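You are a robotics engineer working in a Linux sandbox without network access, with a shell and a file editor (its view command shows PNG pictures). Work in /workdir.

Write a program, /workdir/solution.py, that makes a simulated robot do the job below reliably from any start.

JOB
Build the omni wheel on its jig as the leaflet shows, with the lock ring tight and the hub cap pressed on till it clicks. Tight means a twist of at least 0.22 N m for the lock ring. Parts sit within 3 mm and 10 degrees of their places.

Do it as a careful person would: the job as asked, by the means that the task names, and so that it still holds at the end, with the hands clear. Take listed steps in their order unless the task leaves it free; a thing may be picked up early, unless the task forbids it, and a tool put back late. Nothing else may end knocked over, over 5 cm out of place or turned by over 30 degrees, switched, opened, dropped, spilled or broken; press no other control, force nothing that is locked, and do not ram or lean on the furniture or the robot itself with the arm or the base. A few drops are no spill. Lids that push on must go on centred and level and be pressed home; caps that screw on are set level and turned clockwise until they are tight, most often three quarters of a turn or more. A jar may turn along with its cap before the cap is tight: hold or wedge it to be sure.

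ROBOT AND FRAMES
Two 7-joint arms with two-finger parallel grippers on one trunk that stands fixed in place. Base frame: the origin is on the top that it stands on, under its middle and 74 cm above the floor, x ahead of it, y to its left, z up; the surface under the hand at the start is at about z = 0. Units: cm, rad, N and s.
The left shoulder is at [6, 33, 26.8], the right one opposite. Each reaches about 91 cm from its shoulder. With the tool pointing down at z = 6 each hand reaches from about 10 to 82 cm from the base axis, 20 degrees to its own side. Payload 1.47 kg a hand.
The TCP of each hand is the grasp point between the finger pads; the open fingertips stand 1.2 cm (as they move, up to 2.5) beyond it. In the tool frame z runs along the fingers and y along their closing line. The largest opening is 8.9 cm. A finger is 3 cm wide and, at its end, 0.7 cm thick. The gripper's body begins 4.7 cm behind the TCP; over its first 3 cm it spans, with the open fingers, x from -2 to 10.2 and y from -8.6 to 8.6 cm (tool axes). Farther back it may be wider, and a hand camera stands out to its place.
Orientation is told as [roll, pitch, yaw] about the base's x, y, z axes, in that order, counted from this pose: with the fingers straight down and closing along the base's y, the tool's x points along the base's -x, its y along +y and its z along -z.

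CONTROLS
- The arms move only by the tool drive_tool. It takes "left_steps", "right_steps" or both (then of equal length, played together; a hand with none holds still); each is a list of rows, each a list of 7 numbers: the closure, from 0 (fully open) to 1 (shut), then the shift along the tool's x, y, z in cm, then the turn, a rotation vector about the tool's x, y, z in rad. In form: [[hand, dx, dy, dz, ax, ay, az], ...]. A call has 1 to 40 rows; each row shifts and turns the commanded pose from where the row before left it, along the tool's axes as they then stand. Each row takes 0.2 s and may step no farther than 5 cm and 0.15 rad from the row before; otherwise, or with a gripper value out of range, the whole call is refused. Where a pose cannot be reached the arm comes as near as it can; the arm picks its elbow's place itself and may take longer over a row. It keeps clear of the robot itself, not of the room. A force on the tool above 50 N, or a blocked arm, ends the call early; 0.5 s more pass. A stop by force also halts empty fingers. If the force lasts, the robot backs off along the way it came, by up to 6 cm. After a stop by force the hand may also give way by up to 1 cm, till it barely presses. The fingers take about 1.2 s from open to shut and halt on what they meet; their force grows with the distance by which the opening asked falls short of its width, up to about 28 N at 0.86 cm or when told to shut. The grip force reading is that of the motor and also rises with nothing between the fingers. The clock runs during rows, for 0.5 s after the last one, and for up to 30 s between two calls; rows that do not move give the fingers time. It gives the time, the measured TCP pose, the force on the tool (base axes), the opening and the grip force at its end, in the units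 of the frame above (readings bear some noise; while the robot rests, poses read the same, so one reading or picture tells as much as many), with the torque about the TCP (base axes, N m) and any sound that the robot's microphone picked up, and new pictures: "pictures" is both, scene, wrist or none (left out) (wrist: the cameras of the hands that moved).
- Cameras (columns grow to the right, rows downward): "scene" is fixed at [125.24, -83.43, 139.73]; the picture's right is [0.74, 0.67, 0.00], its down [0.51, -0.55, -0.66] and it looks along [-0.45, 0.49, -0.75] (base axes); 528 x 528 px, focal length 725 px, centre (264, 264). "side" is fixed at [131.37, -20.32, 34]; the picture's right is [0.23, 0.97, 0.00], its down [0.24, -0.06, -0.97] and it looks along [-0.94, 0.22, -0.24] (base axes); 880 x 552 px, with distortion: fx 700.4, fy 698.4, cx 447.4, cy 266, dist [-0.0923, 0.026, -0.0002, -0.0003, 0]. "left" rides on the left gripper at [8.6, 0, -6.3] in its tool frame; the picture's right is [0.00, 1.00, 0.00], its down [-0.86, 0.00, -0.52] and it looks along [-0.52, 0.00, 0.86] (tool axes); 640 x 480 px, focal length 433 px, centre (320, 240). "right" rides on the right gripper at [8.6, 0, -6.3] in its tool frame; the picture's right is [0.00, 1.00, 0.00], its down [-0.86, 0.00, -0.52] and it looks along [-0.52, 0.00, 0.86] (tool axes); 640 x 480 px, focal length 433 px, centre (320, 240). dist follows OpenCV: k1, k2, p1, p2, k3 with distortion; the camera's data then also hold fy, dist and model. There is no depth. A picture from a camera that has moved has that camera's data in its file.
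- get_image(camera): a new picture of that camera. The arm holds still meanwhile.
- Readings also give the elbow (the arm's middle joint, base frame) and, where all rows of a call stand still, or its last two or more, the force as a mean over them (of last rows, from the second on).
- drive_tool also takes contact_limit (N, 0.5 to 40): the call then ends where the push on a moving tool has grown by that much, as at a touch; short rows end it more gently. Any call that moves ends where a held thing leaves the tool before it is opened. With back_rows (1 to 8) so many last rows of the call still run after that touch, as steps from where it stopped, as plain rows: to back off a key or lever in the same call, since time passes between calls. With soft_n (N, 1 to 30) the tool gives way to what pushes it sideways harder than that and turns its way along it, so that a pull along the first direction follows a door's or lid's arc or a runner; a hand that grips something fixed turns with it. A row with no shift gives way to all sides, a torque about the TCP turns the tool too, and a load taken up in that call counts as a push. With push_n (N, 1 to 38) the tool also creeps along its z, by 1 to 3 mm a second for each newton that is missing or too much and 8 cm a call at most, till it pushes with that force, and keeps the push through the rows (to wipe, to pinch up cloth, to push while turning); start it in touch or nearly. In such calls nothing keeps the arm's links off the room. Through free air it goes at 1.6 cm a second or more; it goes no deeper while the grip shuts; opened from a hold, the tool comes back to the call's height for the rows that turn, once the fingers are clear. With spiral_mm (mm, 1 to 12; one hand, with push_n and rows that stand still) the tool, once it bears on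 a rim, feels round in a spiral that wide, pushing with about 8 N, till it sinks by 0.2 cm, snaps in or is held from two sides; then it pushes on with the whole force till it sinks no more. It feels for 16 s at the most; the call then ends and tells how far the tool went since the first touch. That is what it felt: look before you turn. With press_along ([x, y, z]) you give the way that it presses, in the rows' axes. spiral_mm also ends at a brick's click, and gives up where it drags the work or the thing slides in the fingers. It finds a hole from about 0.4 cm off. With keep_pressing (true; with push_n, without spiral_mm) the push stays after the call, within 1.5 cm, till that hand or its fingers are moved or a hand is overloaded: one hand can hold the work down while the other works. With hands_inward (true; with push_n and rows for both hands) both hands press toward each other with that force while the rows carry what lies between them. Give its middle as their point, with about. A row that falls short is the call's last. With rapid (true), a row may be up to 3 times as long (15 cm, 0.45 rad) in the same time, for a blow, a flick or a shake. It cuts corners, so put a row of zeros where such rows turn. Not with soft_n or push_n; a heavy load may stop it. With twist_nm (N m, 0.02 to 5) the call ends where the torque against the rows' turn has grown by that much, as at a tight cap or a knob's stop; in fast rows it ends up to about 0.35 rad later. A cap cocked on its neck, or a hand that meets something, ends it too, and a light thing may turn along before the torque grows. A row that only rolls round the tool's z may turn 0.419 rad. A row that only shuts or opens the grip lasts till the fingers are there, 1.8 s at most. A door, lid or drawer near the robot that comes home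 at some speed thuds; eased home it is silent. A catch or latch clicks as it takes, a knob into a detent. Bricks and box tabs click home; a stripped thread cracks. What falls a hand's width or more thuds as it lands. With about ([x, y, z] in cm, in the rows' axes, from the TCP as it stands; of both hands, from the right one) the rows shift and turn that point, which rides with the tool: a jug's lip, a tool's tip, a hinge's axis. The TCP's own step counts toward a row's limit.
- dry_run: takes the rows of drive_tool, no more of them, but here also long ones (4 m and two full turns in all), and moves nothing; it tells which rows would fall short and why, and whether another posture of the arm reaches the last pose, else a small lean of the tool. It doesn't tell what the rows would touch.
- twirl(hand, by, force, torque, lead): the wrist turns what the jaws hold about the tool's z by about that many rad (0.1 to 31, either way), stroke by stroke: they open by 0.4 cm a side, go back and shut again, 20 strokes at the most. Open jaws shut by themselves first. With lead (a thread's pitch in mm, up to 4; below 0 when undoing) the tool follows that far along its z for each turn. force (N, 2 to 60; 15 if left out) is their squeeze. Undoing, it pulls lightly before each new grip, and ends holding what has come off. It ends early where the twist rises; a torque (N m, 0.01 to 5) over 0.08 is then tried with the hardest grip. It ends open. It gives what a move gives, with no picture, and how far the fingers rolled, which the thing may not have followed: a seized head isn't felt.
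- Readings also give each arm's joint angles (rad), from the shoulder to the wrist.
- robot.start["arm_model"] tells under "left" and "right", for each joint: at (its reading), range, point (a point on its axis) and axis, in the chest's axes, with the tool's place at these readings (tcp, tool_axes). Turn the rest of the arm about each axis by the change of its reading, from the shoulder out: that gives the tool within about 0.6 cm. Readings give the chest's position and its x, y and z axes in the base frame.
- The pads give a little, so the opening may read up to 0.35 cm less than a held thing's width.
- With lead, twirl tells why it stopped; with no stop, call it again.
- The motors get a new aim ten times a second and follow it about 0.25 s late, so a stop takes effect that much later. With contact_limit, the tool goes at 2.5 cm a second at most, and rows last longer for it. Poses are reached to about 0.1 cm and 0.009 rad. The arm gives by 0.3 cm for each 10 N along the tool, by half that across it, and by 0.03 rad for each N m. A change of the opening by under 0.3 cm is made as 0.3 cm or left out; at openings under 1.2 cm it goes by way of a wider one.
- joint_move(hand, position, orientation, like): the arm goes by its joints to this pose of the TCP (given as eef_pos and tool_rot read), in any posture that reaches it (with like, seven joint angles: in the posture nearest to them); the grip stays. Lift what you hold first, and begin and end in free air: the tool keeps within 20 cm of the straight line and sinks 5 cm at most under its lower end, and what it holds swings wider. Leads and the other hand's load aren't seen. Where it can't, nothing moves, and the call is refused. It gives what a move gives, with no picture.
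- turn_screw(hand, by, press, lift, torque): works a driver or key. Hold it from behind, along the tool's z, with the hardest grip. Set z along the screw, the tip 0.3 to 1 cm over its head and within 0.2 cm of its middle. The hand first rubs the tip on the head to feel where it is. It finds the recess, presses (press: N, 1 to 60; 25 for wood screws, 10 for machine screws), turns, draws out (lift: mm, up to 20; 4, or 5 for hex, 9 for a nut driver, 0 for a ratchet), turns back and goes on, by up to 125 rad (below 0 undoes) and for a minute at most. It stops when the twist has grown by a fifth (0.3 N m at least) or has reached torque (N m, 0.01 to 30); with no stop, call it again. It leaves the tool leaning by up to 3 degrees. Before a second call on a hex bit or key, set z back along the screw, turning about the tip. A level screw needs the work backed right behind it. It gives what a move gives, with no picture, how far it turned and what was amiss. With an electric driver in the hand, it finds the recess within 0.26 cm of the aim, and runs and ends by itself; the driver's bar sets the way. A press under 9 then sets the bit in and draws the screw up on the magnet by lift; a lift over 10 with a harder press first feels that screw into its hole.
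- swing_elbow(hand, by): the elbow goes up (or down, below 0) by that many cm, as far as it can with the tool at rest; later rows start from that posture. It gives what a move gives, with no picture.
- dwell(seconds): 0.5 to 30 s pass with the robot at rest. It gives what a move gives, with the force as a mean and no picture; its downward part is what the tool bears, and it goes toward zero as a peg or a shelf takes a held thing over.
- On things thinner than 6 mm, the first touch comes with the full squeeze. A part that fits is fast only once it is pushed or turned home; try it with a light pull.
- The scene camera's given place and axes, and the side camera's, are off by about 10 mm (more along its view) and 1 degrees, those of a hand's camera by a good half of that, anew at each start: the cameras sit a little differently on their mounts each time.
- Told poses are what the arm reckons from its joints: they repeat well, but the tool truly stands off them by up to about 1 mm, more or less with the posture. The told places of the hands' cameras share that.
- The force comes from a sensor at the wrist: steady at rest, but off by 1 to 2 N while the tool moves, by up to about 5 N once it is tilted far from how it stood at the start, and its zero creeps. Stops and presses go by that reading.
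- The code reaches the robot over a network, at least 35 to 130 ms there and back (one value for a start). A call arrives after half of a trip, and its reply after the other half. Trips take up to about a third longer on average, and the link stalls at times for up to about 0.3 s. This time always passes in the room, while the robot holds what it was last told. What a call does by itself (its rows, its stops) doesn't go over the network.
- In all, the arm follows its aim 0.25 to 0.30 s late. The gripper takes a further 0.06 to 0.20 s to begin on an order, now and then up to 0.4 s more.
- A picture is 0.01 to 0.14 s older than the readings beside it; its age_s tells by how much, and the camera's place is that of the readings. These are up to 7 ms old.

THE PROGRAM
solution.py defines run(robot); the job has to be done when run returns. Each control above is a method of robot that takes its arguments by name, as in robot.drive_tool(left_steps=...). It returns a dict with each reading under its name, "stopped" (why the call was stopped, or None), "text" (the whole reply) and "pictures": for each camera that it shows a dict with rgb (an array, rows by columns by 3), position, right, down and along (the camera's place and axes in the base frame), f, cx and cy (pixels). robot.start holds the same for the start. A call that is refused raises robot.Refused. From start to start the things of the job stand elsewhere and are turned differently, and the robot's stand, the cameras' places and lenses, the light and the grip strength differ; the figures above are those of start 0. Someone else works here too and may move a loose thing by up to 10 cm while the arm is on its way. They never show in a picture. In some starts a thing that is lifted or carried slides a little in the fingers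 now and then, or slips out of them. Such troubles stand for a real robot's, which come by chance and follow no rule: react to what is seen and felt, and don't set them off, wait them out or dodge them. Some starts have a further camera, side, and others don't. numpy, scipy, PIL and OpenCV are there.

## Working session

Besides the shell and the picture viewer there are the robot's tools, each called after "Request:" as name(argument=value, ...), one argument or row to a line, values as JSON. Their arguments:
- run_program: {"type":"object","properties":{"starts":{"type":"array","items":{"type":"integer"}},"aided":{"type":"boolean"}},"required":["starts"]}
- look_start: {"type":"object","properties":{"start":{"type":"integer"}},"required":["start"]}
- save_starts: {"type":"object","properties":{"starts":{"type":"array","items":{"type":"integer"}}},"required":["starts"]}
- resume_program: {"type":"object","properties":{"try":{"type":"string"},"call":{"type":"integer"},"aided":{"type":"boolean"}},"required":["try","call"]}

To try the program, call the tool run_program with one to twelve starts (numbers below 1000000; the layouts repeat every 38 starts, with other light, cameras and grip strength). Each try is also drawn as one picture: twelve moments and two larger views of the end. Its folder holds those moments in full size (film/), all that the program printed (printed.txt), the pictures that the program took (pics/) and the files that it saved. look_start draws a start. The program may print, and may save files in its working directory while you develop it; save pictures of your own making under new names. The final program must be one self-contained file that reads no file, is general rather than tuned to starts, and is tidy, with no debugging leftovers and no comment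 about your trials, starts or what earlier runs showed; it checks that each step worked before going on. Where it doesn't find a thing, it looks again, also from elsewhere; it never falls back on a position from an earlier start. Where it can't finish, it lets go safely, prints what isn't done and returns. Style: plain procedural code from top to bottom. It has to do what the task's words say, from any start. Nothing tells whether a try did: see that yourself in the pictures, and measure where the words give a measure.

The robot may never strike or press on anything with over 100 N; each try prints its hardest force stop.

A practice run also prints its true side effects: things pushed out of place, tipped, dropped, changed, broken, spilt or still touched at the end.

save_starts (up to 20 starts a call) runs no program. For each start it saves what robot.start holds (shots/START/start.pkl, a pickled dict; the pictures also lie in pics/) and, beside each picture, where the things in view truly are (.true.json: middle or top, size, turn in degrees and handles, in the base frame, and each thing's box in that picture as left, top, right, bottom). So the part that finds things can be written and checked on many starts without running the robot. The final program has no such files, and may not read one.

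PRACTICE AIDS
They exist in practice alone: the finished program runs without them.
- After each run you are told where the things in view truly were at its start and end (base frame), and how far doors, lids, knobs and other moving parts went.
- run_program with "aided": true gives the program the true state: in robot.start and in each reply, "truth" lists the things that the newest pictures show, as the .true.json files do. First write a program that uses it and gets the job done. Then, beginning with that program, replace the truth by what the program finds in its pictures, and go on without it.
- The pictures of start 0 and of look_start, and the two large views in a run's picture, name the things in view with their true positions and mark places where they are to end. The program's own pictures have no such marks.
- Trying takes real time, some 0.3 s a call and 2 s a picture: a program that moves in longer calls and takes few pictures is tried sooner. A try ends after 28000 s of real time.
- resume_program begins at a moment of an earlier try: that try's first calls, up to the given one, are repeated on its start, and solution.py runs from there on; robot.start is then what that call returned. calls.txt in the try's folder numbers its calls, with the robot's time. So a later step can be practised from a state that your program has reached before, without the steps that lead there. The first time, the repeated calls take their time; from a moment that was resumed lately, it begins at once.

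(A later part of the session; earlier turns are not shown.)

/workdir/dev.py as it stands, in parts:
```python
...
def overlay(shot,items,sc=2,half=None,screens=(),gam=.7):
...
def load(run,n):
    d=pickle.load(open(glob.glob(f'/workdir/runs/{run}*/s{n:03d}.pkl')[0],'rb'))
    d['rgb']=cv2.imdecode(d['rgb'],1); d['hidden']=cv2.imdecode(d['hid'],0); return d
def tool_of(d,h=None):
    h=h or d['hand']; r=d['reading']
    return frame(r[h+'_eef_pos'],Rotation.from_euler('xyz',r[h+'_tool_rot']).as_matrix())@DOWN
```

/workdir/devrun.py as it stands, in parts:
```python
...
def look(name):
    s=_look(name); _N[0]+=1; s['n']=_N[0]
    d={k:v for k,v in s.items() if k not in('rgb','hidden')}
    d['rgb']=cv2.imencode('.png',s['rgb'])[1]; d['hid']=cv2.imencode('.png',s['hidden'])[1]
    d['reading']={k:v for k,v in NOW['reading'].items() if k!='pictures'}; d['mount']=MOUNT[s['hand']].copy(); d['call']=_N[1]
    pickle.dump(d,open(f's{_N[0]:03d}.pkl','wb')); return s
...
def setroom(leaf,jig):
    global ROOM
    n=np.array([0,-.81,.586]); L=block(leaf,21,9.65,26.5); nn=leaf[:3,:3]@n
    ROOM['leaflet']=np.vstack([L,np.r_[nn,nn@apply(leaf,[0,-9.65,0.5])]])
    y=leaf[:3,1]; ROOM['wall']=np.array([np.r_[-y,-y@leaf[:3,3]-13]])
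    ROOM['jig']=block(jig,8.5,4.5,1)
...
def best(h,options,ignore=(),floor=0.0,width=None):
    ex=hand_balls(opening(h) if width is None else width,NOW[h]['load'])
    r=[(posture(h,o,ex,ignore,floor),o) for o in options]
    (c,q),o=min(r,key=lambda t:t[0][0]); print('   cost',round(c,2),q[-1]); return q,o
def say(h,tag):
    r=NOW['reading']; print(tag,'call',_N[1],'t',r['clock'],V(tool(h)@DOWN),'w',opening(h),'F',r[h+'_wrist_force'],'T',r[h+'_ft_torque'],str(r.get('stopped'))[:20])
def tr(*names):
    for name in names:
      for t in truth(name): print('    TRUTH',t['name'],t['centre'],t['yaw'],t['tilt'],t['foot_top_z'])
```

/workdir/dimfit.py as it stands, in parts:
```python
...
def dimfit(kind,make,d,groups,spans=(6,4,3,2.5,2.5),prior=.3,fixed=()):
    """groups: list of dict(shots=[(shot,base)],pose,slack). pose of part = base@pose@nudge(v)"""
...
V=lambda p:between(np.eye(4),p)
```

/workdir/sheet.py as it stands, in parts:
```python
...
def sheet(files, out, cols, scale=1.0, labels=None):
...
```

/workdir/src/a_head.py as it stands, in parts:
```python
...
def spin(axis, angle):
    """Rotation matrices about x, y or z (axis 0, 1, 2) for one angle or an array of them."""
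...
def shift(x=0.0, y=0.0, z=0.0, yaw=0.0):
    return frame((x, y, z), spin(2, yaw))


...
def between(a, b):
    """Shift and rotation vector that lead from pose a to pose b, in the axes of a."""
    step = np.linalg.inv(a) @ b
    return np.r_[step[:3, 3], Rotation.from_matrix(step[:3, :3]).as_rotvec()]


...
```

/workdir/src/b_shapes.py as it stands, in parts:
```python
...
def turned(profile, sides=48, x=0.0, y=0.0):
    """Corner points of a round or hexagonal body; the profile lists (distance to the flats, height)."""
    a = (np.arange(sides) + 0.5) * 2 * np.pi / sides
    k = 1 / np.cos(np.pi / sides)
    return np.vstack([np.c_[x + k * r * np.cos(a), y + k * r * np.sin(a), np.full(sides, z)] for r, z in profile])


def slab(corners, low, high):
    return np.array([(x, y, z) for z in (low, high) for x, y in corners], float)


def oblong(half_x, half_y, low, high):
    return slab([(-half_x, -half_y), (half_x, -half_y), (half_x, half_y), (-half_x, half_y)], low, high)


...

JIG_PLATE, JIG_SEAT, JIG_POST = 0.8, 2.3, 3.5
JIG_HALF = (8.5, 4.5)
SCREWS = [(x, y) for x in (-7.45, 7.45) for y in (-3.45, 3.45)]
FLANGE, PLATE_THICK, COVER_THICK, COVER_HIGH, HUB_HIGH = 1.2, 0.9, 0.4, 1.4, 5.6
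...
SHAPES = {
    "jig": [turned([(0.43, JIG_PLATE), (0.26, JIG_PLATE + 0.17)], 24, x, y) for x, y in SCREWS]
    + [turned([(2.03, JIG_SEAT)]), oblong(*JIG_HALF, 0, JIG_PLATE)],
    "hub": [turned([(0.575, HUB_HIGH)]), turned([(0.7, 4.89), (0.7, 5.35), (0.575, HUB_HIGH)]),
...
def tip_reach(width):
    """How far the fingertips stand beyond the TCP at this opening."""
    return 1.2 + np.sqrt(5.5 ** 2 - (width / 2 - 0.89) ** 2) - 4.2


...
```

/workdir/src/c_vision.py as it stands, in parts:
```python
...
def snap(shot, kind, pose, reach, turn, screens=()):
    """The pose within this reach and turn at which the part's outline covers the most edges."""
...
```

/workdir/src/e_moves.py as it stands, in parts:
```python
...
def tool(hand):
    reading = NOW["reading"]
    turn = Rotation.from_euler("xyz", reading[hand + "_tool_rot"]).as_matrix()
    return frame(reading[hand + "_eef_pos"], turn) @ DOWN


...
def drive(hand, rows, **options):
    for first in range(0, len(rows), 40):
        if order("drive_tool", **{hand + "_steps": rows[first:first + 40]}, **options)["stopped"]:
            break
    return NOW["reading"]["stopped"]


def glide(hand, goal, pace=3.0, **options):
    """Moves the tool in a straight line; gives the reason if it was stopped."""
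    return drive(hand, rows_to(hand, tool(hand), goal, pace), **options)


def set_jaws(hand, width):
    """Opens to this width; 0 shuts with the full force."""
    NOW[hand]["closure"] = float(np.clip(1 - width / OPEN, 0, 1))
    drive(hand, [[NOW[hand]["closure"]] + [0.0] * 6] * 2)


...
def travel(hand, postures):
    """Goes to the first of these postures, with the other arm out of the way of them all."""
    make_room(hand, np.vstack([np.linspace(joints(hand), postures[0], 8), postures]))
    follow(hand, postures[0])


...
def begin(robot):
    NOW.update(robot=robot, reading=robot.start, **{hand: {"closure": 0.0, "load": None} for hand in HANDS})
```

View /tmp/a.png

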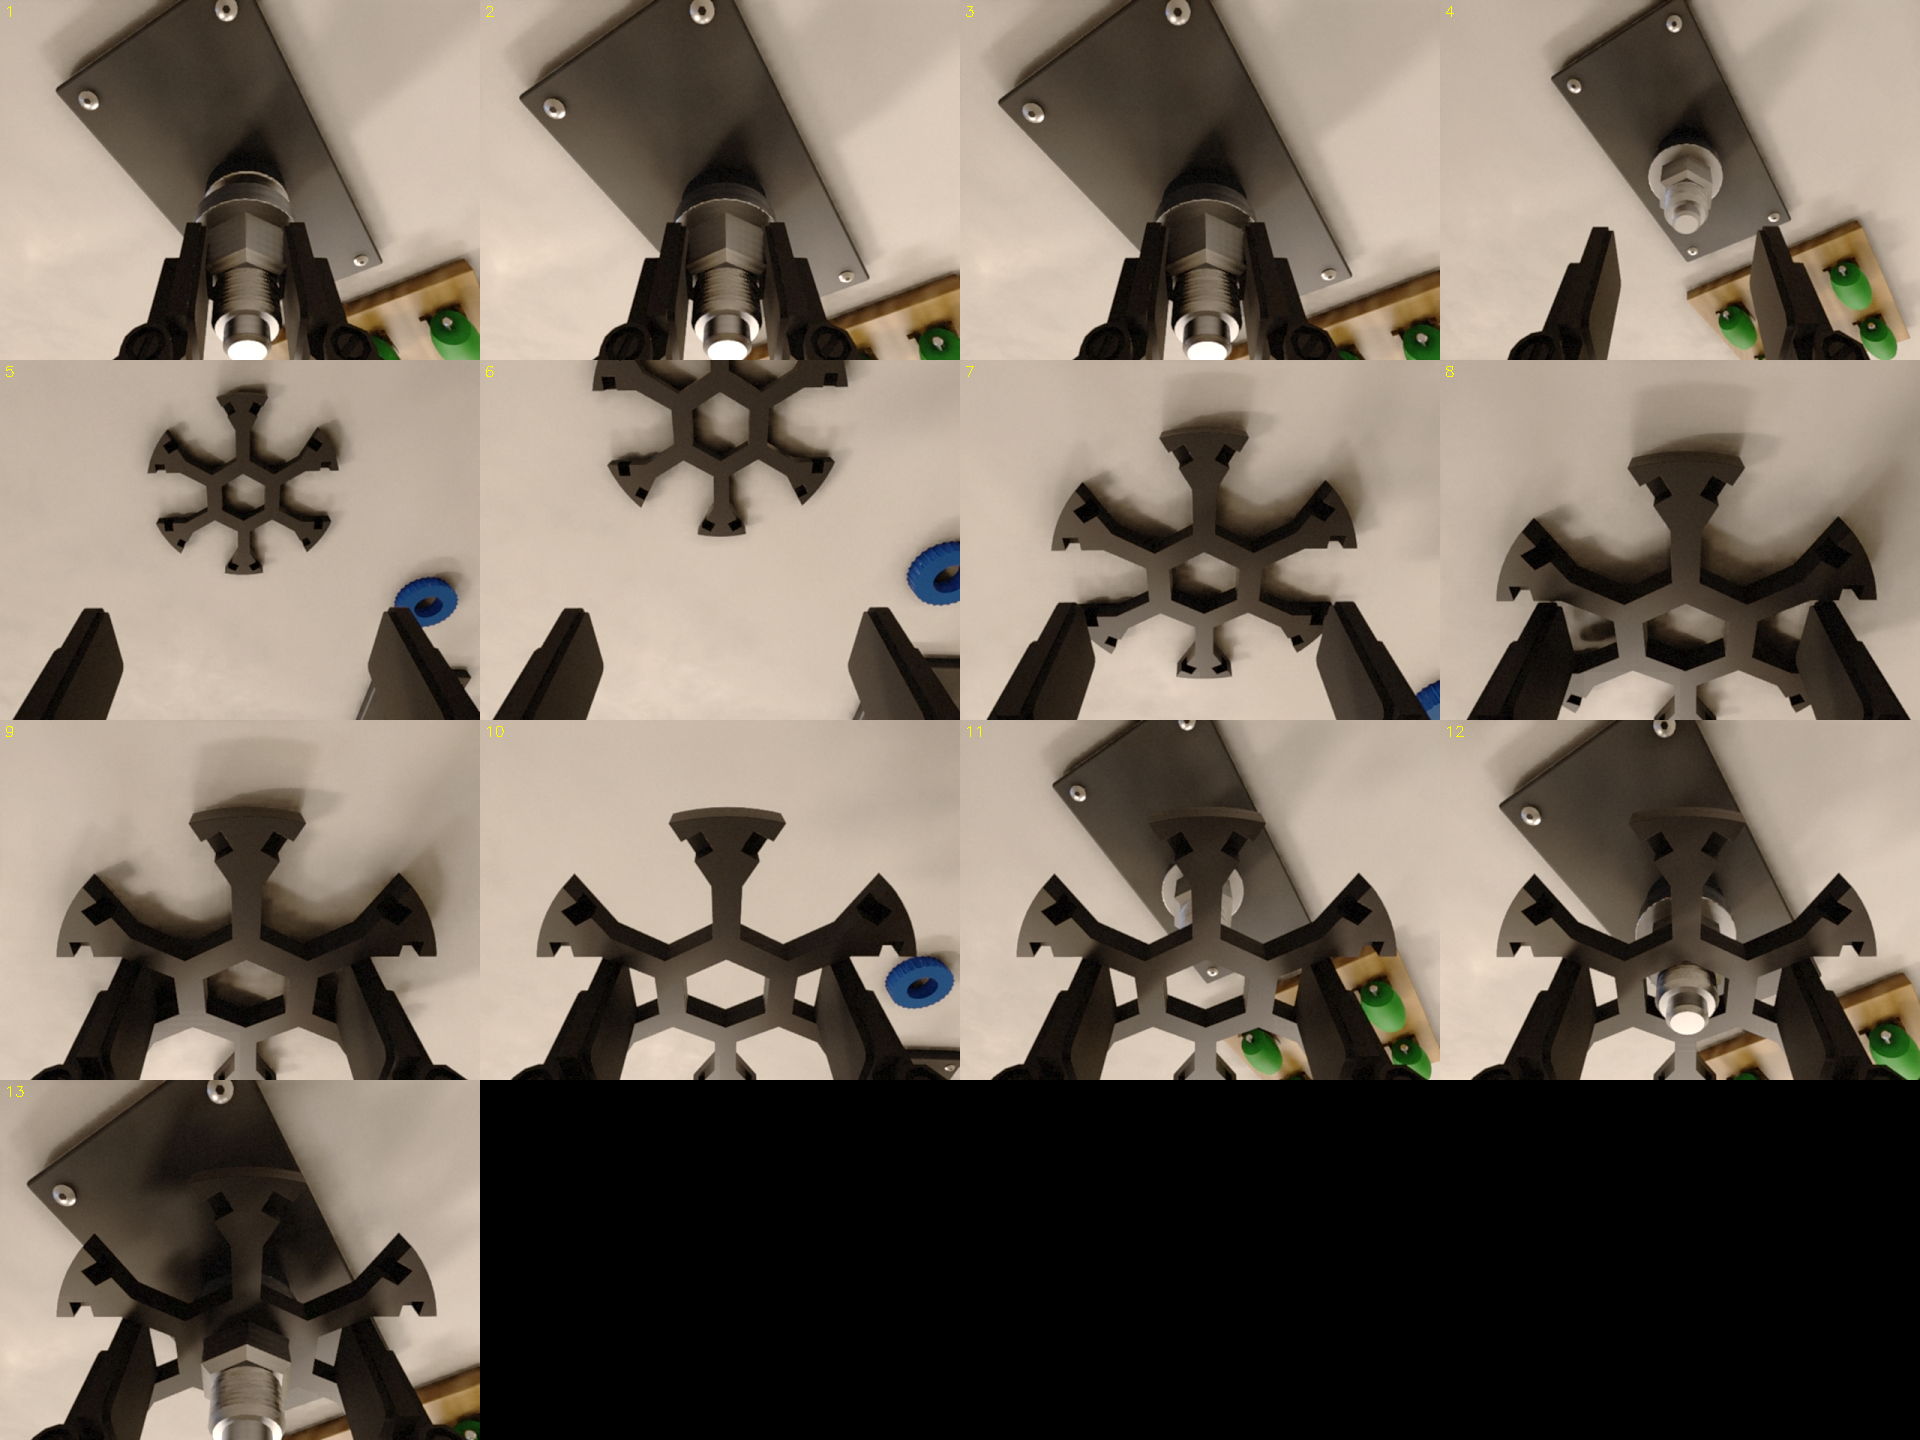

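```bash
cd /workdir && cat > t4.py <<'E'
from dimfit import *
MOUNT['right']=np.array([-0.121,-0.013,-0.527,-0.008,-0.005,0.007])
def plate(d):
    R,a,w,rn,w0,ho,hi,height=d
    rim = [(R * np.sin(x), R * np.cos(x)) for x in np.linspace(-a, a, 5)]
    t=np.tan(np.pi/6)
    sector = [slab(rim + [(w, rn), (-w, rn)], 0, height),
              slab([(-w0, 2.3), (w0, 2.3), (w, rn+.1), (-w, rn+.1)], 0, height),
              slab([(hi, -hi*t), (ho, -ho*t), (ho, ho*t), (hi, hi*t)], 0, height)]
    return [piece @ spin(2, k * SIXTH) for k in range(6) for piece in sector]
S={n:load('009',n) for n in range(1,14)}
P=shift(23.93,-11.85,0,-.466); I=np.eye(4); L=np.linalg.inv(tool_of(S[9]))@P
G=[dict(shots=[(S[n],I) for n in (5,6,7,8)],pose=P,slack=[.3,.3,.02,.005,.005,.1]),dict(shots=[(S[n],tool_of(S[n])) for n in (10,)],pose=L,slack=[.2,.2,.1,.01,.01,.02])]
d,Ps=dimfit('grooved plate',plate,[6.3,.233,.44,4.36,.44,2.39,1.43,.9],G)
print(V(Ps[0]),V(Ps[1]),V(L))
ims=[overlay(S[7],[('grooved plate',Ps[0])],2,gam=.5),overlay(S[10],[('grooved plate',tool_of(S[10])@Ps[1])],2,gam=.5)]
sheet(ims,'/tmp/a.png',2)
def jig(d):
    hx,hy,zp,sx,sy,sr,zs,rb,st,sh=d
    return [turned([(sr, zp), (st, zp + sh)], 24, x, y) for x in (-sx,sx) for y in (-sy,sy)]+[turned([(rb, zs)]), oblong(hx,hy,0,zp)]
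S8=[load('008',n) for n in range(1,5)]+[load('007',n) for n in range(1,9)]
d,Ps=dimfit('jig',jig,[8.5,4.5,1,7.45,3.45,.43,2.5,2.03,.26,.17],[dict(shots=[(s,I) for s in S8],pose=shift(50,6.47),slack=[.3,.3,.01,.005,.005,.1])]); print(V(Ps[0]))
print(S[9]['reading'].keys())
E
python t4.py
```

```text
grooved plate dims [6.361 0.233 0.436 4.394 0.408 2.398 1.466 0.871] med 0.395 in 0.93
[ 23.91  -11.866  -0.006   0.     -0.003  -0.466] [ 0.074 -0.011  2.087 -0.82   3.024 -0.004] [-0.046 -0.008  2.1   -0.815  3.032 -0.004]
jig dims [8.491 4.47  0.82  7.437 3.419 0.333 2.356 2.038 0.425 0.22 ] med 0.252 in 0.94
[49.997  6.467 -0.012 -0.002 -0.    -0.002]
dict_keys(['stopped', 'text', 'clock', 'left_eef_pos', 'left_tool_rot', 'left_wrist_force', 'left_ft_torque', 'left_grip_width', 'left_grip_force', 'left_joint angles', 'left_elbow', 'right_eef_pos', 'right_tool_rot', 'right_wrist_force', 'right_ft_torque', 'right_grip_width', 'right_grip_force', 'right_joint angles', 'right_elbow', 'chest position', 'chest axes', 'taken', 'truth', 'arm_model', "right joints allow a turn about the tool's z of", 'stopped in row 10 (right hand)', 'left_mean force', 'right_mean force', 'the right tool went since the first touch'])
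```

View /tmp/a.png

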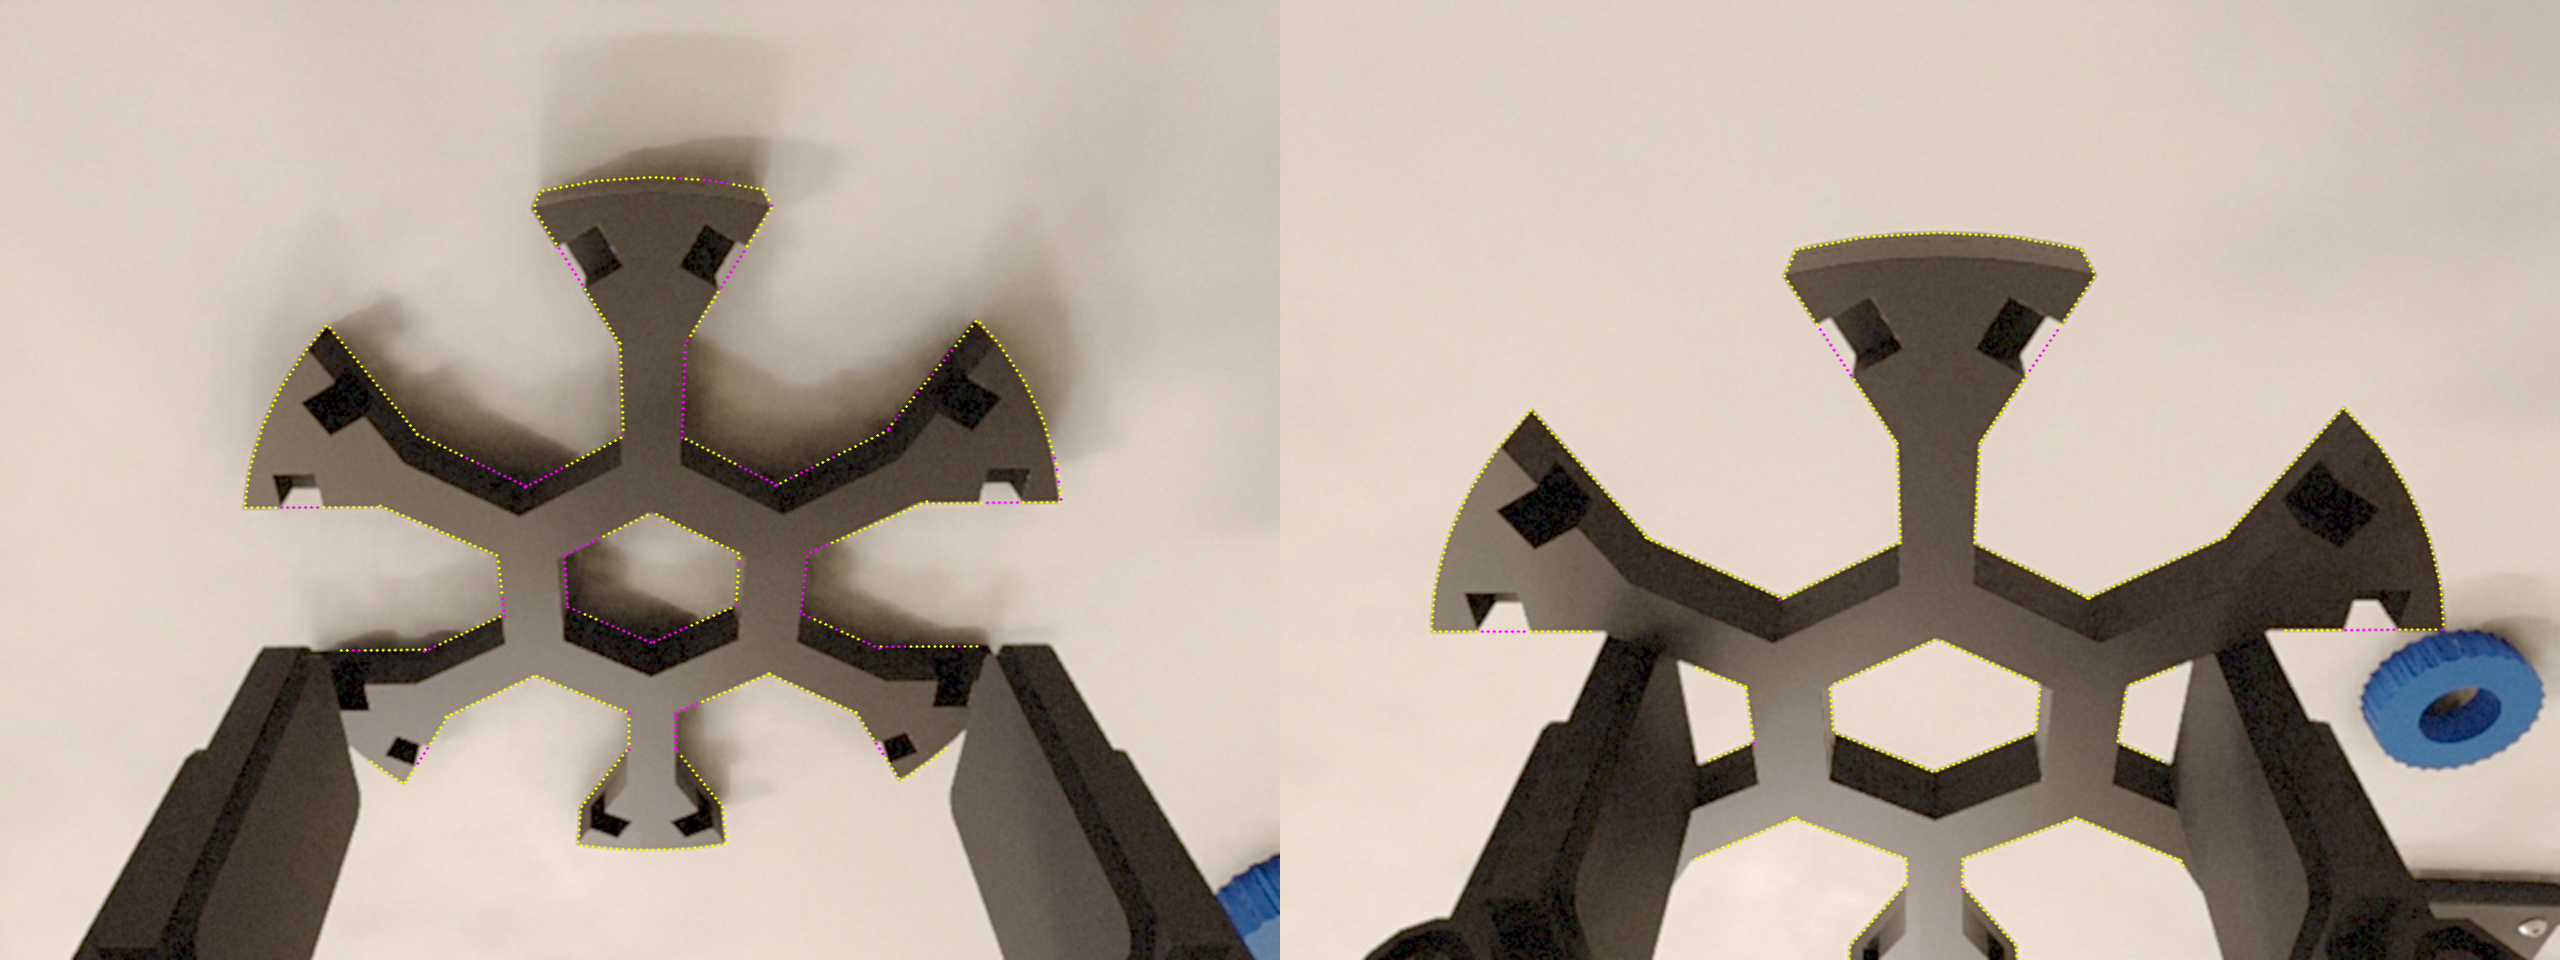

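```bash
cd /workdir && cat > t4.py <<'E'
from dimfit import *
M=np.array([-0.121,-0.013,-0.527,-0.008,-0.005,0.007]); MOUNT['right']=M.copy()
def plate(d):
    R,a,w,rn,w0,ho,hi,height=d
    rim = [(R * np.sin(x), R * np.cos(x)) for x in np.linspace(-a, a, 5)]
    t=np.tan(np.pi/6)
    sector = [slab(rim + [(w, rn), (-w, rn)], 0, height),
              slab([(-w0, 2.3), (w0, 2.3), (w, rn+.1), (-w, rn+.1)], 0, height),
              slab([(hi, -hi*t), (ho, -ho*t), (ho, ho*t), (hi, hi*t)], 0, height)]
    return [piece @ spin(2, k * SIXTH) for k in range(6) for piece in sector]
def hub(d):
    rf,zf,rh,zh,rc,zc,rt,zt,rtt,ztt,rs,zs,rss,top=d
    return [turned([(rss, top)]), turned([(rs, ztt), (rs, zs), (rss, top)]),
            turned([(rt, zc), (rt, zt), (rtt, ztt)]),
            turned([(rh, zh), (rc, zc)], 6), turned([(rh, zf), (rh, zh)], 6),
            turned([(rf, zf)]), turned([(rf, 0), (rf, zf)])]
S={n:load('009',n) for n in range(1,14)}
P=shift(23.93,-11.85,0,-.466); I=np.eye(4)
d,Ps=dimfit('grooved plate',plate,[6.36,.233,.43,4.39,.41,2.39,1.46,.9],[dict(shots=[(S[n],I) for n in (5,6,7,8)],pose=P,slack=[.3,.3,.5,.005,.005,.1])],fixed=[7]); print(V(Ps[0]))
S8={n:load('008',n) for n in range(1,11)}
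d,Ps=dimfit('hub',hub,[2.19,1.2,1.41,3.09,1.15,3.44,1.1,4.66,.96,4.89,.7,5.35,.575,5.6],[dict(shots=[(S8[5],I),(S8[6],I)],pose=shift(41.28,-13.4,0,1.14),slack=[.3,.3,.5,.005,.005,.1])],fixed=[13]); print(V(Ps[0]))
print(V(fit([S[4]],'hub',shift(50,6.47,2.5,1.03),[.03,.03,.3,.01,.01,.1])[0]))
J=shift(49.997,6.467,0,-.002)
ims=[overlay(S8[3],[('jig',J)],3,gam=.45)[:1000,300:1700],overlay(S[1],[],3,gam=.45)[:1000,150:1550]]
sheet(ims,'/tmp/a.png',2,.85)
E
python t4.py
```

```text
grooved plate dims [6.355 0.231 0.436 4.376 0.414 2.4   1.461 0.9  ] med 0.442 in 0.93
[ 23.905 -11.864  -0.019  -0.001  -0.003  -0.467]
hub dims [2.184 1.205 1.409 3.081 1.15  3.44  1.092 4.671 0.964 4.893 0.695 5.403 0.573 5.6  ] med 0.258 in 0.95
[ 41.273 -13.404  -0.015   0.002   0.002   1.137]
[49.92   6.513  2.519 -0.004 -0.001  1.029]
```

View /tmp/a.png

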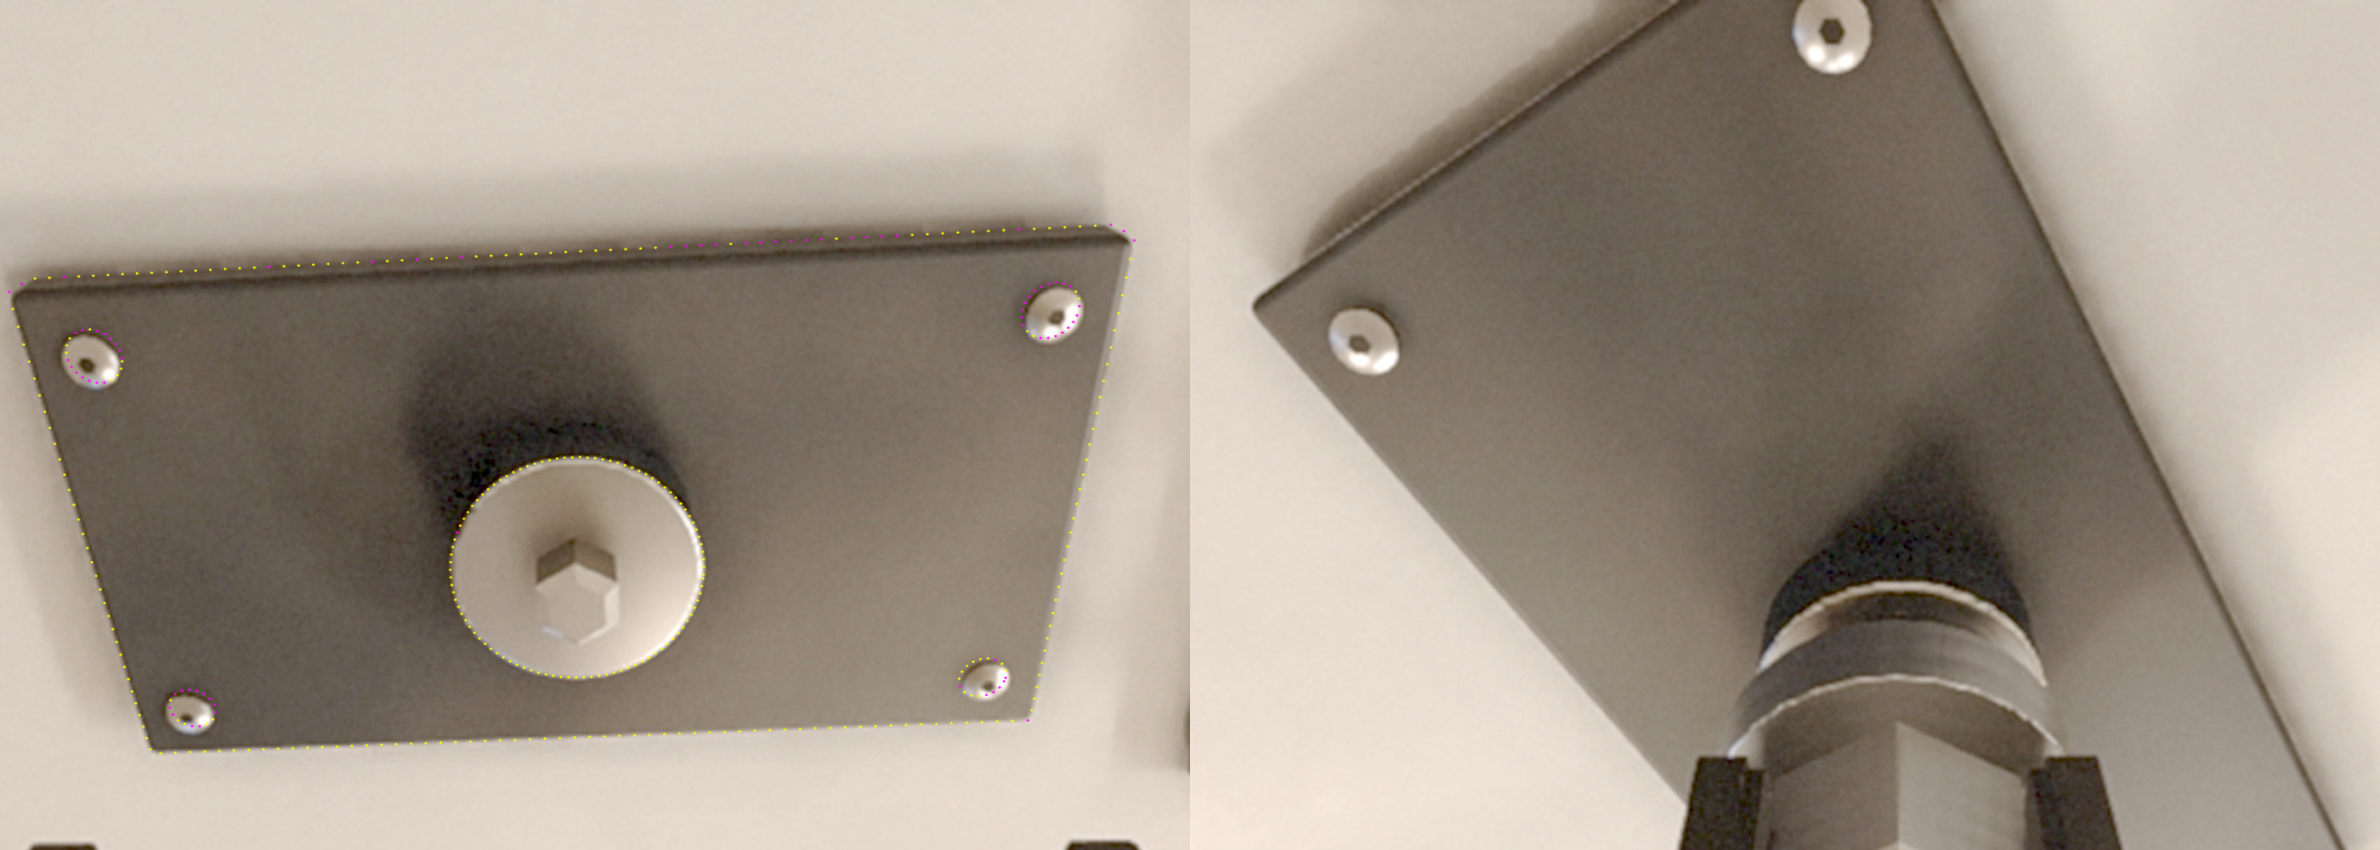

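```bash
cd /workdir && python - <<'E'
s=open('src/b_shapes.py').read()
a=s.index('    rim = ['); b=s.index('    return [piece @ spin(2, k * SIXTH)')
s=s[:a]+'''    rim = [(6.355 * np.sin(a), 6.355 * np.cos(a)) for a in np.linspace(-0.232, 0.232, 5)]
    sector = [slab(rim + [(0.43, 4.38), (-0.43, 4.38)], 0, height),
              slab([(-0.42, 2.3), (0.42, 2.3), (0.43, 4.5), (-0.43, 4.5)], 0, height),
              slab([(1.46, -0.843), (2.4, -1.386), (2.4, 1.386), (1.46, 0.843)], 0, height)]
'''+s[b:]
s=s.replace('''JIG_PLATE, JIG_SEAT, JIG_POST = 0.8, 2.3, 3.5
JIG_HALF = (8.5, 4.5)
SCREWS = [(x, y) for x in (-7.45, 7.45) for y in (-3.45, 3.45)]''','''JIG_SEAT, JIG_POST = 2.5, 3.8
JIG_HALF = (8.49, 4.47)
SCREWS = [(x, y) for x in (-7.44, 7.44) for y in (-3.42, 3.42)]''')
s=s.replace('''[turned([(0.43, JIG_PLATE), (0.26, JIG_PLATE + 0.17)], 24, x, y) for x, y in SCREWS]
    + [turned([(2.03, JIG_SEAT)]), oblong(*JIG_HALF, 0, JIG_PLATE)],''','''[turned([(0.425, 1.03)], 24, x, y) for x, y in SCREWS] + [turned([(2.04, 2.36)]), oblong(*JIG_HALF, 0, 0.82)],''')
open('src/b_shapes.py','w').write(s)
E
cat > solution.py <<'E'
exec(open('/workdir/devrun.py').read())
def run(robot):
    begin(robot); setroom(shift(59.8,34.2),shift(50,6.4))
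    t0=_time.time(); h='right'; J=shift(49.985,6.472,0,-.002); NOW[h]['closure']=1
    MOUNT[h]=np.array([-0.121,-0.013,-0.527,-0.008,-0.005,0.007])
    set_jaws(h,8); T=tool(h); glide(h,shift(z=9)@T); s=look(h); tr('grooved')
    W,sh=fit([s],'grooved plate',J@shift(z=3.7),[.2,.2,.05,.01,.01,.1]); print('plate',V(W),sh)
    T=tool(h); C=T.copy(); rs=np.random.default_rng(0)
    for k in range(14):
        d=rs.normal(0,(.05,.1,.3,1.)[k%4],3) if k<12 else np.zeros(3)
        drive(h,[[NOW[h]['closure'],*d,0,0,0]]); C=C@shift(*d); print(d,between(C,tool(h)))
    R=shift(66.2,2.9,2.36,np.radians(3)); z=-.3+tip_reach(2.7)
    set_jaws(h,4)
    q,o=best(h,[[R@shift(0,0,zz,k*np.pi)@DOWN for zz in (10,z)] for k in range(2)]); travel(h,q); s=look(h)
    R2,sh=fit([s],'roller',snap(s,'roller',R,.5,.1),[.5,.5,0,0,0,.1]); print('roller',V(R2),sh)
    glide(h,shift(z=-4)@o[0]); s=look(h); R3,sh=fit([s],'roller',R2,[.5,.5,0,0,0,.1]); print('roller',V(R3),sh)
    G=shift(*(R3-R)[:3,3])@o[1]; glide(h,G,contact_limit=5); say(h,'at'); look(h); set_jaws(h,0); say(h,'grip'); look(h); tr('roller')
    L=np.linalg.inv(tool(h))@R3
    glide(h,shift(z=8)@G); s=look(h); say(h,'lift'); tr('roller')
    P3,sh=fit([s],'roller',tool(h)@L,[.2,.05,.2,0,.05,.05]); print('in hand',between(tool(h)@L,P3),sh,V(L))
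    NOW[h]['load']=('roller',L)
    q,o=best(h,[[W@shift(yaw=k*SIXTH)@shift(5.2,0,zz,np.pi/2)@np.linalg.inv(L) for zz in (9,.65)] for k in range(6)]); travel(h,q); s=look(h)
    glide(h,shift(z=2)@o[1]); say(h,'over'); look(h)
    glide(h,shift(z=.7)@o[1],pace=.3,contact_limit=3); say(h,'down'); look(h); tr('roller'); print(V(tool(h)@L),V(o[1]@L))
    set_jaws(h,3.4); say(h,'open'); look(h); tr('roller','grooved'); glide(h,shift(z=8)@o[1]); look(h); tr('roller','grooved')
    print('real',_time.time()-t0)
E
```

```text
(no output)
```

Request:
resume_program(
  try="runs/009_start0",
  call=59,
  aided=true,
)

```text
start 0: the program ran to its end; ended at 120 s after 39 calls; force stops 0; side effects: none; picture: runs/010_start0/film.png
truly, at the start (base frame, cm): wheel hub middle [41.3, -13.4, 2.8], turned 65.0 degrees; grooved plate middle [24.0, -11.8, 0.5], turned -27.0 degrees; cover plate middle [18.3, 11.4, 0.7], turned -5.0 degrees; roller middle [66.2, 2.9, 2.4], turned -87.0 degrees; roller middle [74.2, 3.2, 2.4], turned 93.0 degrees; roller middle [65.9, 7.9, 2.4], turned -87.0 degrees; roller middle [73.9, 8.2, 2.4], turned 93.0 degrees; roller middle [65.7, 12.9, 2.4], turned -87.0 degrees; roller middle [73.7, 13.3, 2.4], turned -87.0 degrees; lock ring middle [32.8, 3.6, 0.6], turned 109.0 degrees; hub cap middle [71.5, -20.3, 0.8], turned -43.0 degrees; wheel leaflet middle [59.8, 34.2, 13.3], turned 0.0 degrees; roller board middle [69.9, 8.0, 0.7], turned 3.0 degrees
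truly, at the end (base frame, cm): wheel hub middle [50.0, 6.5, 5.3], turned 60.0 degrees; grooved plate middle [50.0, 6.5, 4.2], turned -60.0 degrees; cover plate middle [18.3, 11.4, 0.7], turned -5.0 degrees; roller middle [47.5, 1.9, 4.3], turned -120.0 degrees; roller middle [74.2, 3.2, 2.4], turned 93.0 degrees; roller middle [65.9, 7.9, 2.4], turned -87.0 degrees; roller middle [73.9, 8.2, 2.4], turned 93.0 degrees; roller middle [65.7, 12.9, 2.4], turned -87.0 degrees; roller middle [73.7, 13.3, 2.4], turned -87.0 degrees; lock ring middle [32.8, 3.6, 0.6], turned 109.0 degrees; hub cap middle [71.5, -20.3, 0.8], turned -43.0 degrees; roller board middle [69.9, 8.0, 0.7], turned 3.0 degrees; wheel leaflet middle [59.8, 34.2, 13.3], turned 0.0 degrees
, 13.3, 2.4] -87.0 90 [1.0, 3.7]
    TRUTH roller board [69.9, 8.0, 0.7] 3.0 0 [0.0, 1.4]
lift call 28 t 110.8 [65.99   2.82  12.57   0.003  0.002  0.054] w 2.67 F [-0.1, 0.7, 0.1] T [-0.1, -0.03, 0.0] None
    TRUTH roller [66.1, 2.8, 10.4] -94.0 90 [9.0, 11.8]
    TRUTH roller [74.2, 3.2, 2.4] 93.0 90 [1.0, 3.7]
    TRUTH roller [65.9, 7.9, 2.4] -87.0 90 [1.0, 3.7]
    TRUTH roller [73.9, 8.2, 2.4] 93.0 90 [1.0, 3.7]
    TRUTH roller [65.7, 12.9, 2.4] -87.0 90 [1.0, 3.7]
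    TRUTH roller [73.7, 13.3, 2.4] -87.0 90 [1.0, 3.7]
    TRUTH roller board [69.9, 8.0, 0.7] 3.0 0 [0.0, 1.4]
in hand [ 0.215 -0.038 -0.151 -0.     0.025  0.008] 0.935064935064935 [ 0.009  0.009  2.17   0.034 -3.138  0.003]
   cost 0.2 [ 0.719  0.45  -0.016  1.941  0.     0.749 -1.936]
over call 32 t 114.9 [47.35   1.9    8.48  -0.001 -0.01  -0.497] w 2.67 F [-0.2, 0.4, -0.3] T [-0.06, -0.03, 0.0] None
down call 34 t 116.6 [47.3    2.     7.19  -0.001 -0.01  -0.506] w 2.67 F [-0.1, 0.2, -0.1] T [-0.04, -0.02, 0.0] None
    TRUTH roller [47.5, 1.9, 5.0] -113.0 90 [3.6, 6.4]
    TRUTH roller [74.2, 3.2, 2.4] 93.0 90 [1.0, 3.7]
    TRUTH roller [65.9, 7.9, 2.4] -87.0 90 [1.0, 3.7]
    TRUTH roller [73.9, 8.2, 2.4] 93.0 90 [1.0, 3.7]
    TRUTH roller [65.7, 12.9, 2.4] -87.0 90 [1.0, 3.7]
    TRUTH roller [73.7, 13.3, 2.4] -87.0 90 [1.0, 3.7]
    TRUTH roller board [69.9, 8.0, 0.7] 3.0 0 [0.0, 1.4]
[47.318  2.005  5.02   0.002 -0.008 -0.528] [47.337  1.944  4.29  -0.    -0.004 -0.523]
open call 36 t 118.1 [47.26   2.     7.18  -0.001 -0.005 -0.506] w 3.4 F [-0.3, 0.3, 0.1] T [-0.04, -0.05, 0.0] None
    TRUTH roller [47.5, 1.9, 4.3] -120.0 90 [2.6, 5.9]
    TRUTH roller [74.2, 3.2, 2.4] 93.0 90 [1.0, 3.7]
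    TRUTH roller [65.9, 7.9, 2.4] -87.0 90 [1.0, 3.7]
    TRUTH roller [73.9, 8.2, 2.4] 93.0 90 [1.0, 3.7]
    TRUTH roller [65.7, 12.9, 2.4] -87.0 90 [1.0, 3.7]
    TRUTH roller [73.7, 13.3, 2.4] -87.0 90 [1.0, 3.7]
    TRUTH roller board [69.9, 8.0, 0.7] 3.0 0 [0.0, 1.4]
    TRUTH grooved plate [50.0, 6.5, 4.2] -60.0 0 [3.7, 4.6]
    TRUTH roller [47.5, 1.9, 4.3] -120.0 90 [2.6, 5.9]
    TRUTH roller [74.2, 3.2, 2.4] 93.0 90 [1.0, 3.7]
    TRUTH roller [65.9, 7.9, 2.4] -87.0 90 [1.0, 3.7]
    TRUTH roller [73.9, 8.2, 2.4] 93.0 90 [1.0, 3.7]
    TRUTH roller [65.7, 12.9, 2.4] -87.0 90 [1.0, 3.7]
    TRUTH roller [73.7, 13.3, 2.4] -87.0 90 [1.0, 3.7]
    TRUTH roller board [69.9, 8.0, 0.7] 3.0 0 [0.0, 1.4]
    TRUTH grooved plate [50.0, 6.5, 4.2] -60.0 0 [3.7, 4.6]
real 26.260899305343628
```

```bash
cd /workdir && tail -3 runs/009_start0/calls.txt; cat runs/010_start0/printed.txt
```

```text
57 93.2 s get_image
58 96.9 s drive_tool
59 96.9 s get_image
dict_keys(['stopped', 'text', 'taken', 'truth', 'pictures']) taken
    TRUTH grooved plate [49.9, 6.5, 4.2] -60.0 0 [3.7, 4.6]
plate [49.935  6.449  3.643 -0.001 -0.004  0.001] 0.43729903536977494
[ 0.006 -0.007  0.032] [-0.022  0.039 -0.032  0.     0.     0.   ]
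[ 0.01  -0.054  0.036] [ 0.003  0.014 -0.078  0.     0.     0.   ]
[ 0.391  0.284 -0.211] [-0.043  0.028  0.004  0.001 -0.     0.   ]
[-1.265 -0.623  0.041] [-0.032  0.035 -0.052  0.     0.     0.   ]
[-0.116 -0.011 -0.062] [-0.031 -0.015 -0.06   0.     0.     0.   ]
[-0.073 -0.054 -0.032] [-0.071  0.024 -0.029  0.     0.     0.   ]
[ 0.123  0.313 -0.039] [-0.009 -0.026  0.01   0.001 -0.     0.   ]
[ 1.366 -0.665  0.352] [-0.051  0.015 -0.046  0.    -0.002 -0.   ]
[ 0.045  0.005 -0.037] [ 0.006  0.067 -0.028  0.     0.     0.   ]
[-0.092 -0.046  0.022] [ 0.008 -0.043 -0.041  0.001 -0.     0.   ]
[-0.303 -0.063 -0.048] [ 0.003 -0.034  0.026  0.     0.     0.   ]
[0.541 0.215 0.355] [-0.035  0.026 -0.047  0.001 -0.     0.   ]
[0. 0. 0.] [-0.026  0.021 -0.047  0.     0.     0.   ]
[0. 0. 0.] [-0.035  0.026 -0.047  0.     0.     0.   ]
   cost 0.16 [ 0.538  1.061  0.     0.941 -0.     1.139 -2.656]
roller [66.079  2.824  2.36   0.     0.     0.022] 0.872093023255814
roller [66.017  2.824  2.36   0.     0.     0.032] 0.8932038834951457
at call 23 t 107.7 [66.02   2.81   4.5   -0.002 -0.002  0.054] w 4.0 F [-0.4, 0.4, 0.0] T [-0.07, -0.05, 0.0] None
grip call 25 t 109.4 [66.02   2.82   4.53  -0.002 -0.003  0.054] w 2.67 F [-0.5, 0.5, 0.5] T [-0.08, -0.06, 0.0] None
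    TRUTH roller [66.2, 2.8, 2.4] -88.0 90 [0.9, 3.8]
    TRUTH roller [74.2, 3.2, 2.4] 93.0 90 [1.0, 3.7]
    TRUTH roller [65.9, 7.9, 2.4] -87.0 90 [1.0, 3.7]
    TRUTH roller [73.9, 8.2, 2.4] 93.0 90 [1.0, 3.7]
    TRUTH roller [65.7, 12.9, 2.4] -87.0 90 [1.0, 3.7]
    TRUTH roller [73.7, 13.3, 2.4] -87.0 90 [1.0, 3.7]
    TRUTH roller board [69.9, 8.0, 0.7] 3.0 0 [0.0, 1.4]
lift call 28 t 110.8 [65.99   2.82  12.57   0.003  0.002  0.054] w 2.67 F [-0.1, 0.7, 0.1] T [-0.1, -0.03, 0.0] None
    TRUTH roller [66.1, 2.8, 10.4] -94.0 90 [9.0, 11.8]
    TRUTH roller [74.2, 3.2, 2.4] 93.0 90 [1.0, 3.7]
    TRUTH roller [65.9, 7.9, 2.4] -87.0 90 [1.0, 3.7]
    TRUTH roller [73.9, 8.2, 2.4] 93.0 90 [1.0, 3.7]
    TRUTH roller [65.7, 12.9, 2.4] -87.0 90 [1.0, 3.7]
    TRUTH roller [73.7, 13.3, 2.4] -87.0 90 [1.0, 3.7]
    TRUTH roller board [69.9, 8.0, 0.7] 3.0 0 [0.0, 1.4]
in hand [ 0.215 -0.038 -0.151 -0.     0.025  0.008] 0.935064935064935 [ 0.009  0.009  2.17   0.034 -3.138  0.003]
   cost 0.2 [ 0.719  0.45  -0.016  1.941  0.     0.749 -1.936]
over call 32 t 114.9 [47.35   1.9    8.48  -0.001 -0.01  -0.497] w 2.67 F [-0.2, 0.4, -0.3] T [-0.06, -0.03, 0.0] None
down call 34 t 116.6 [47.3    2.     7.19  -0.001 -0.01  -0.506] w 2.67 F [-0.1, 0.2, -0.1] T [-0.04, -0.02, 0.0] None
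    TRUTH roller [47.5, 1.9, 5.0] -113.0 90 [3.6, 6.4]
    TRUTH roller [74.2, 3.2, 2.4] 93.0 90 [1.0, 3.7]
    TRUTH roller [65.9, 7.9, 2.4] -87.0 90 [1.0, 3.7]
    TRUTH roller [73.9, 8.2, 2.4] 93.0 90 [1.0, 3.7]
    TRUTH roller [65.7, 12.9, 2.4] -87.0 90 [1.0, 3.7]
    TRUTH roller [73.7, 13.3, 2.4] -87.0 90 [1.0, 3.7]
    TRUTH roller board [69.9, 8.0, 0.7] 3.0 0 [0.0, 1.4]
[47.318  2.005  5.02   0.002 -0.008 -0.528] [47.337  1.944  4.29  -0.    -0.004 -0.523]
open call 36 t 118.1 [47.26   2.     7.18  -0.001 -0.005 -0.506] w 3.4 F [-0.3, 0.3, 0.1] T [-0.04, -0.05, 0.0] None
    TRUTH roller [47.5, 1.9, 4.3] -120.0 90 [2.6, 5.9]
    TRUTH roller [74.2, 3.2, 2.4] 93.0 90 [1.0, 3.7]
    TRUTH roller [65.9, 7.9, 2.4] -87.0 90 [1.0, 3.7]
    TRUTH roller [73.9, 8.2, 2.4] 93.0 90 [1.0, 3.7]
    TRUTH roller [65.7, 12.9, 2.4] -87.0 90 [1.0, 3.7]
    TRUTH roller [73.7, 13.3, 2.4] -87.0 90 [1.0, 3.7]
    TRUTH roller board [69.9, 8.0, 0.7] 3.0 0 [0.0, 1.4]
    TRUTH grooved plate [50.0, 6.5, 4.2] -60.0 0 [3.7, 4.6]
    TRUTH roller [47.5, 1.9, 4.3] -120.0 90 [2.6, 5.9]
    TRUTH roller [74.2, 3.2, 2.4] 93.0 90 [1.0, 3.7]
    TRUTH roller [65.9, 7.9, 2.4] -87.0 90 [1.0, 3.7]
    TRUTH roller [73.9, 8.2, 2.4] 93.0 90 [1.0, 3.7]
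    TRUTH roller [65.7, 12.9, 2.4] -87.0 90 [1.0, 3.7]
    TRUTH roller [73.7, 13.3, 2.4] -87.0 90 [1.0, 3.7]
    TRUTH roller board [69.9, 8.0, 0.7] 3.0 0 [0.0, 1.4]
    TRUTH grooved plate [50.0, 6.5, 4.2] -60.0 0 [3.7, 4.6]
real 26.260899305343628
```

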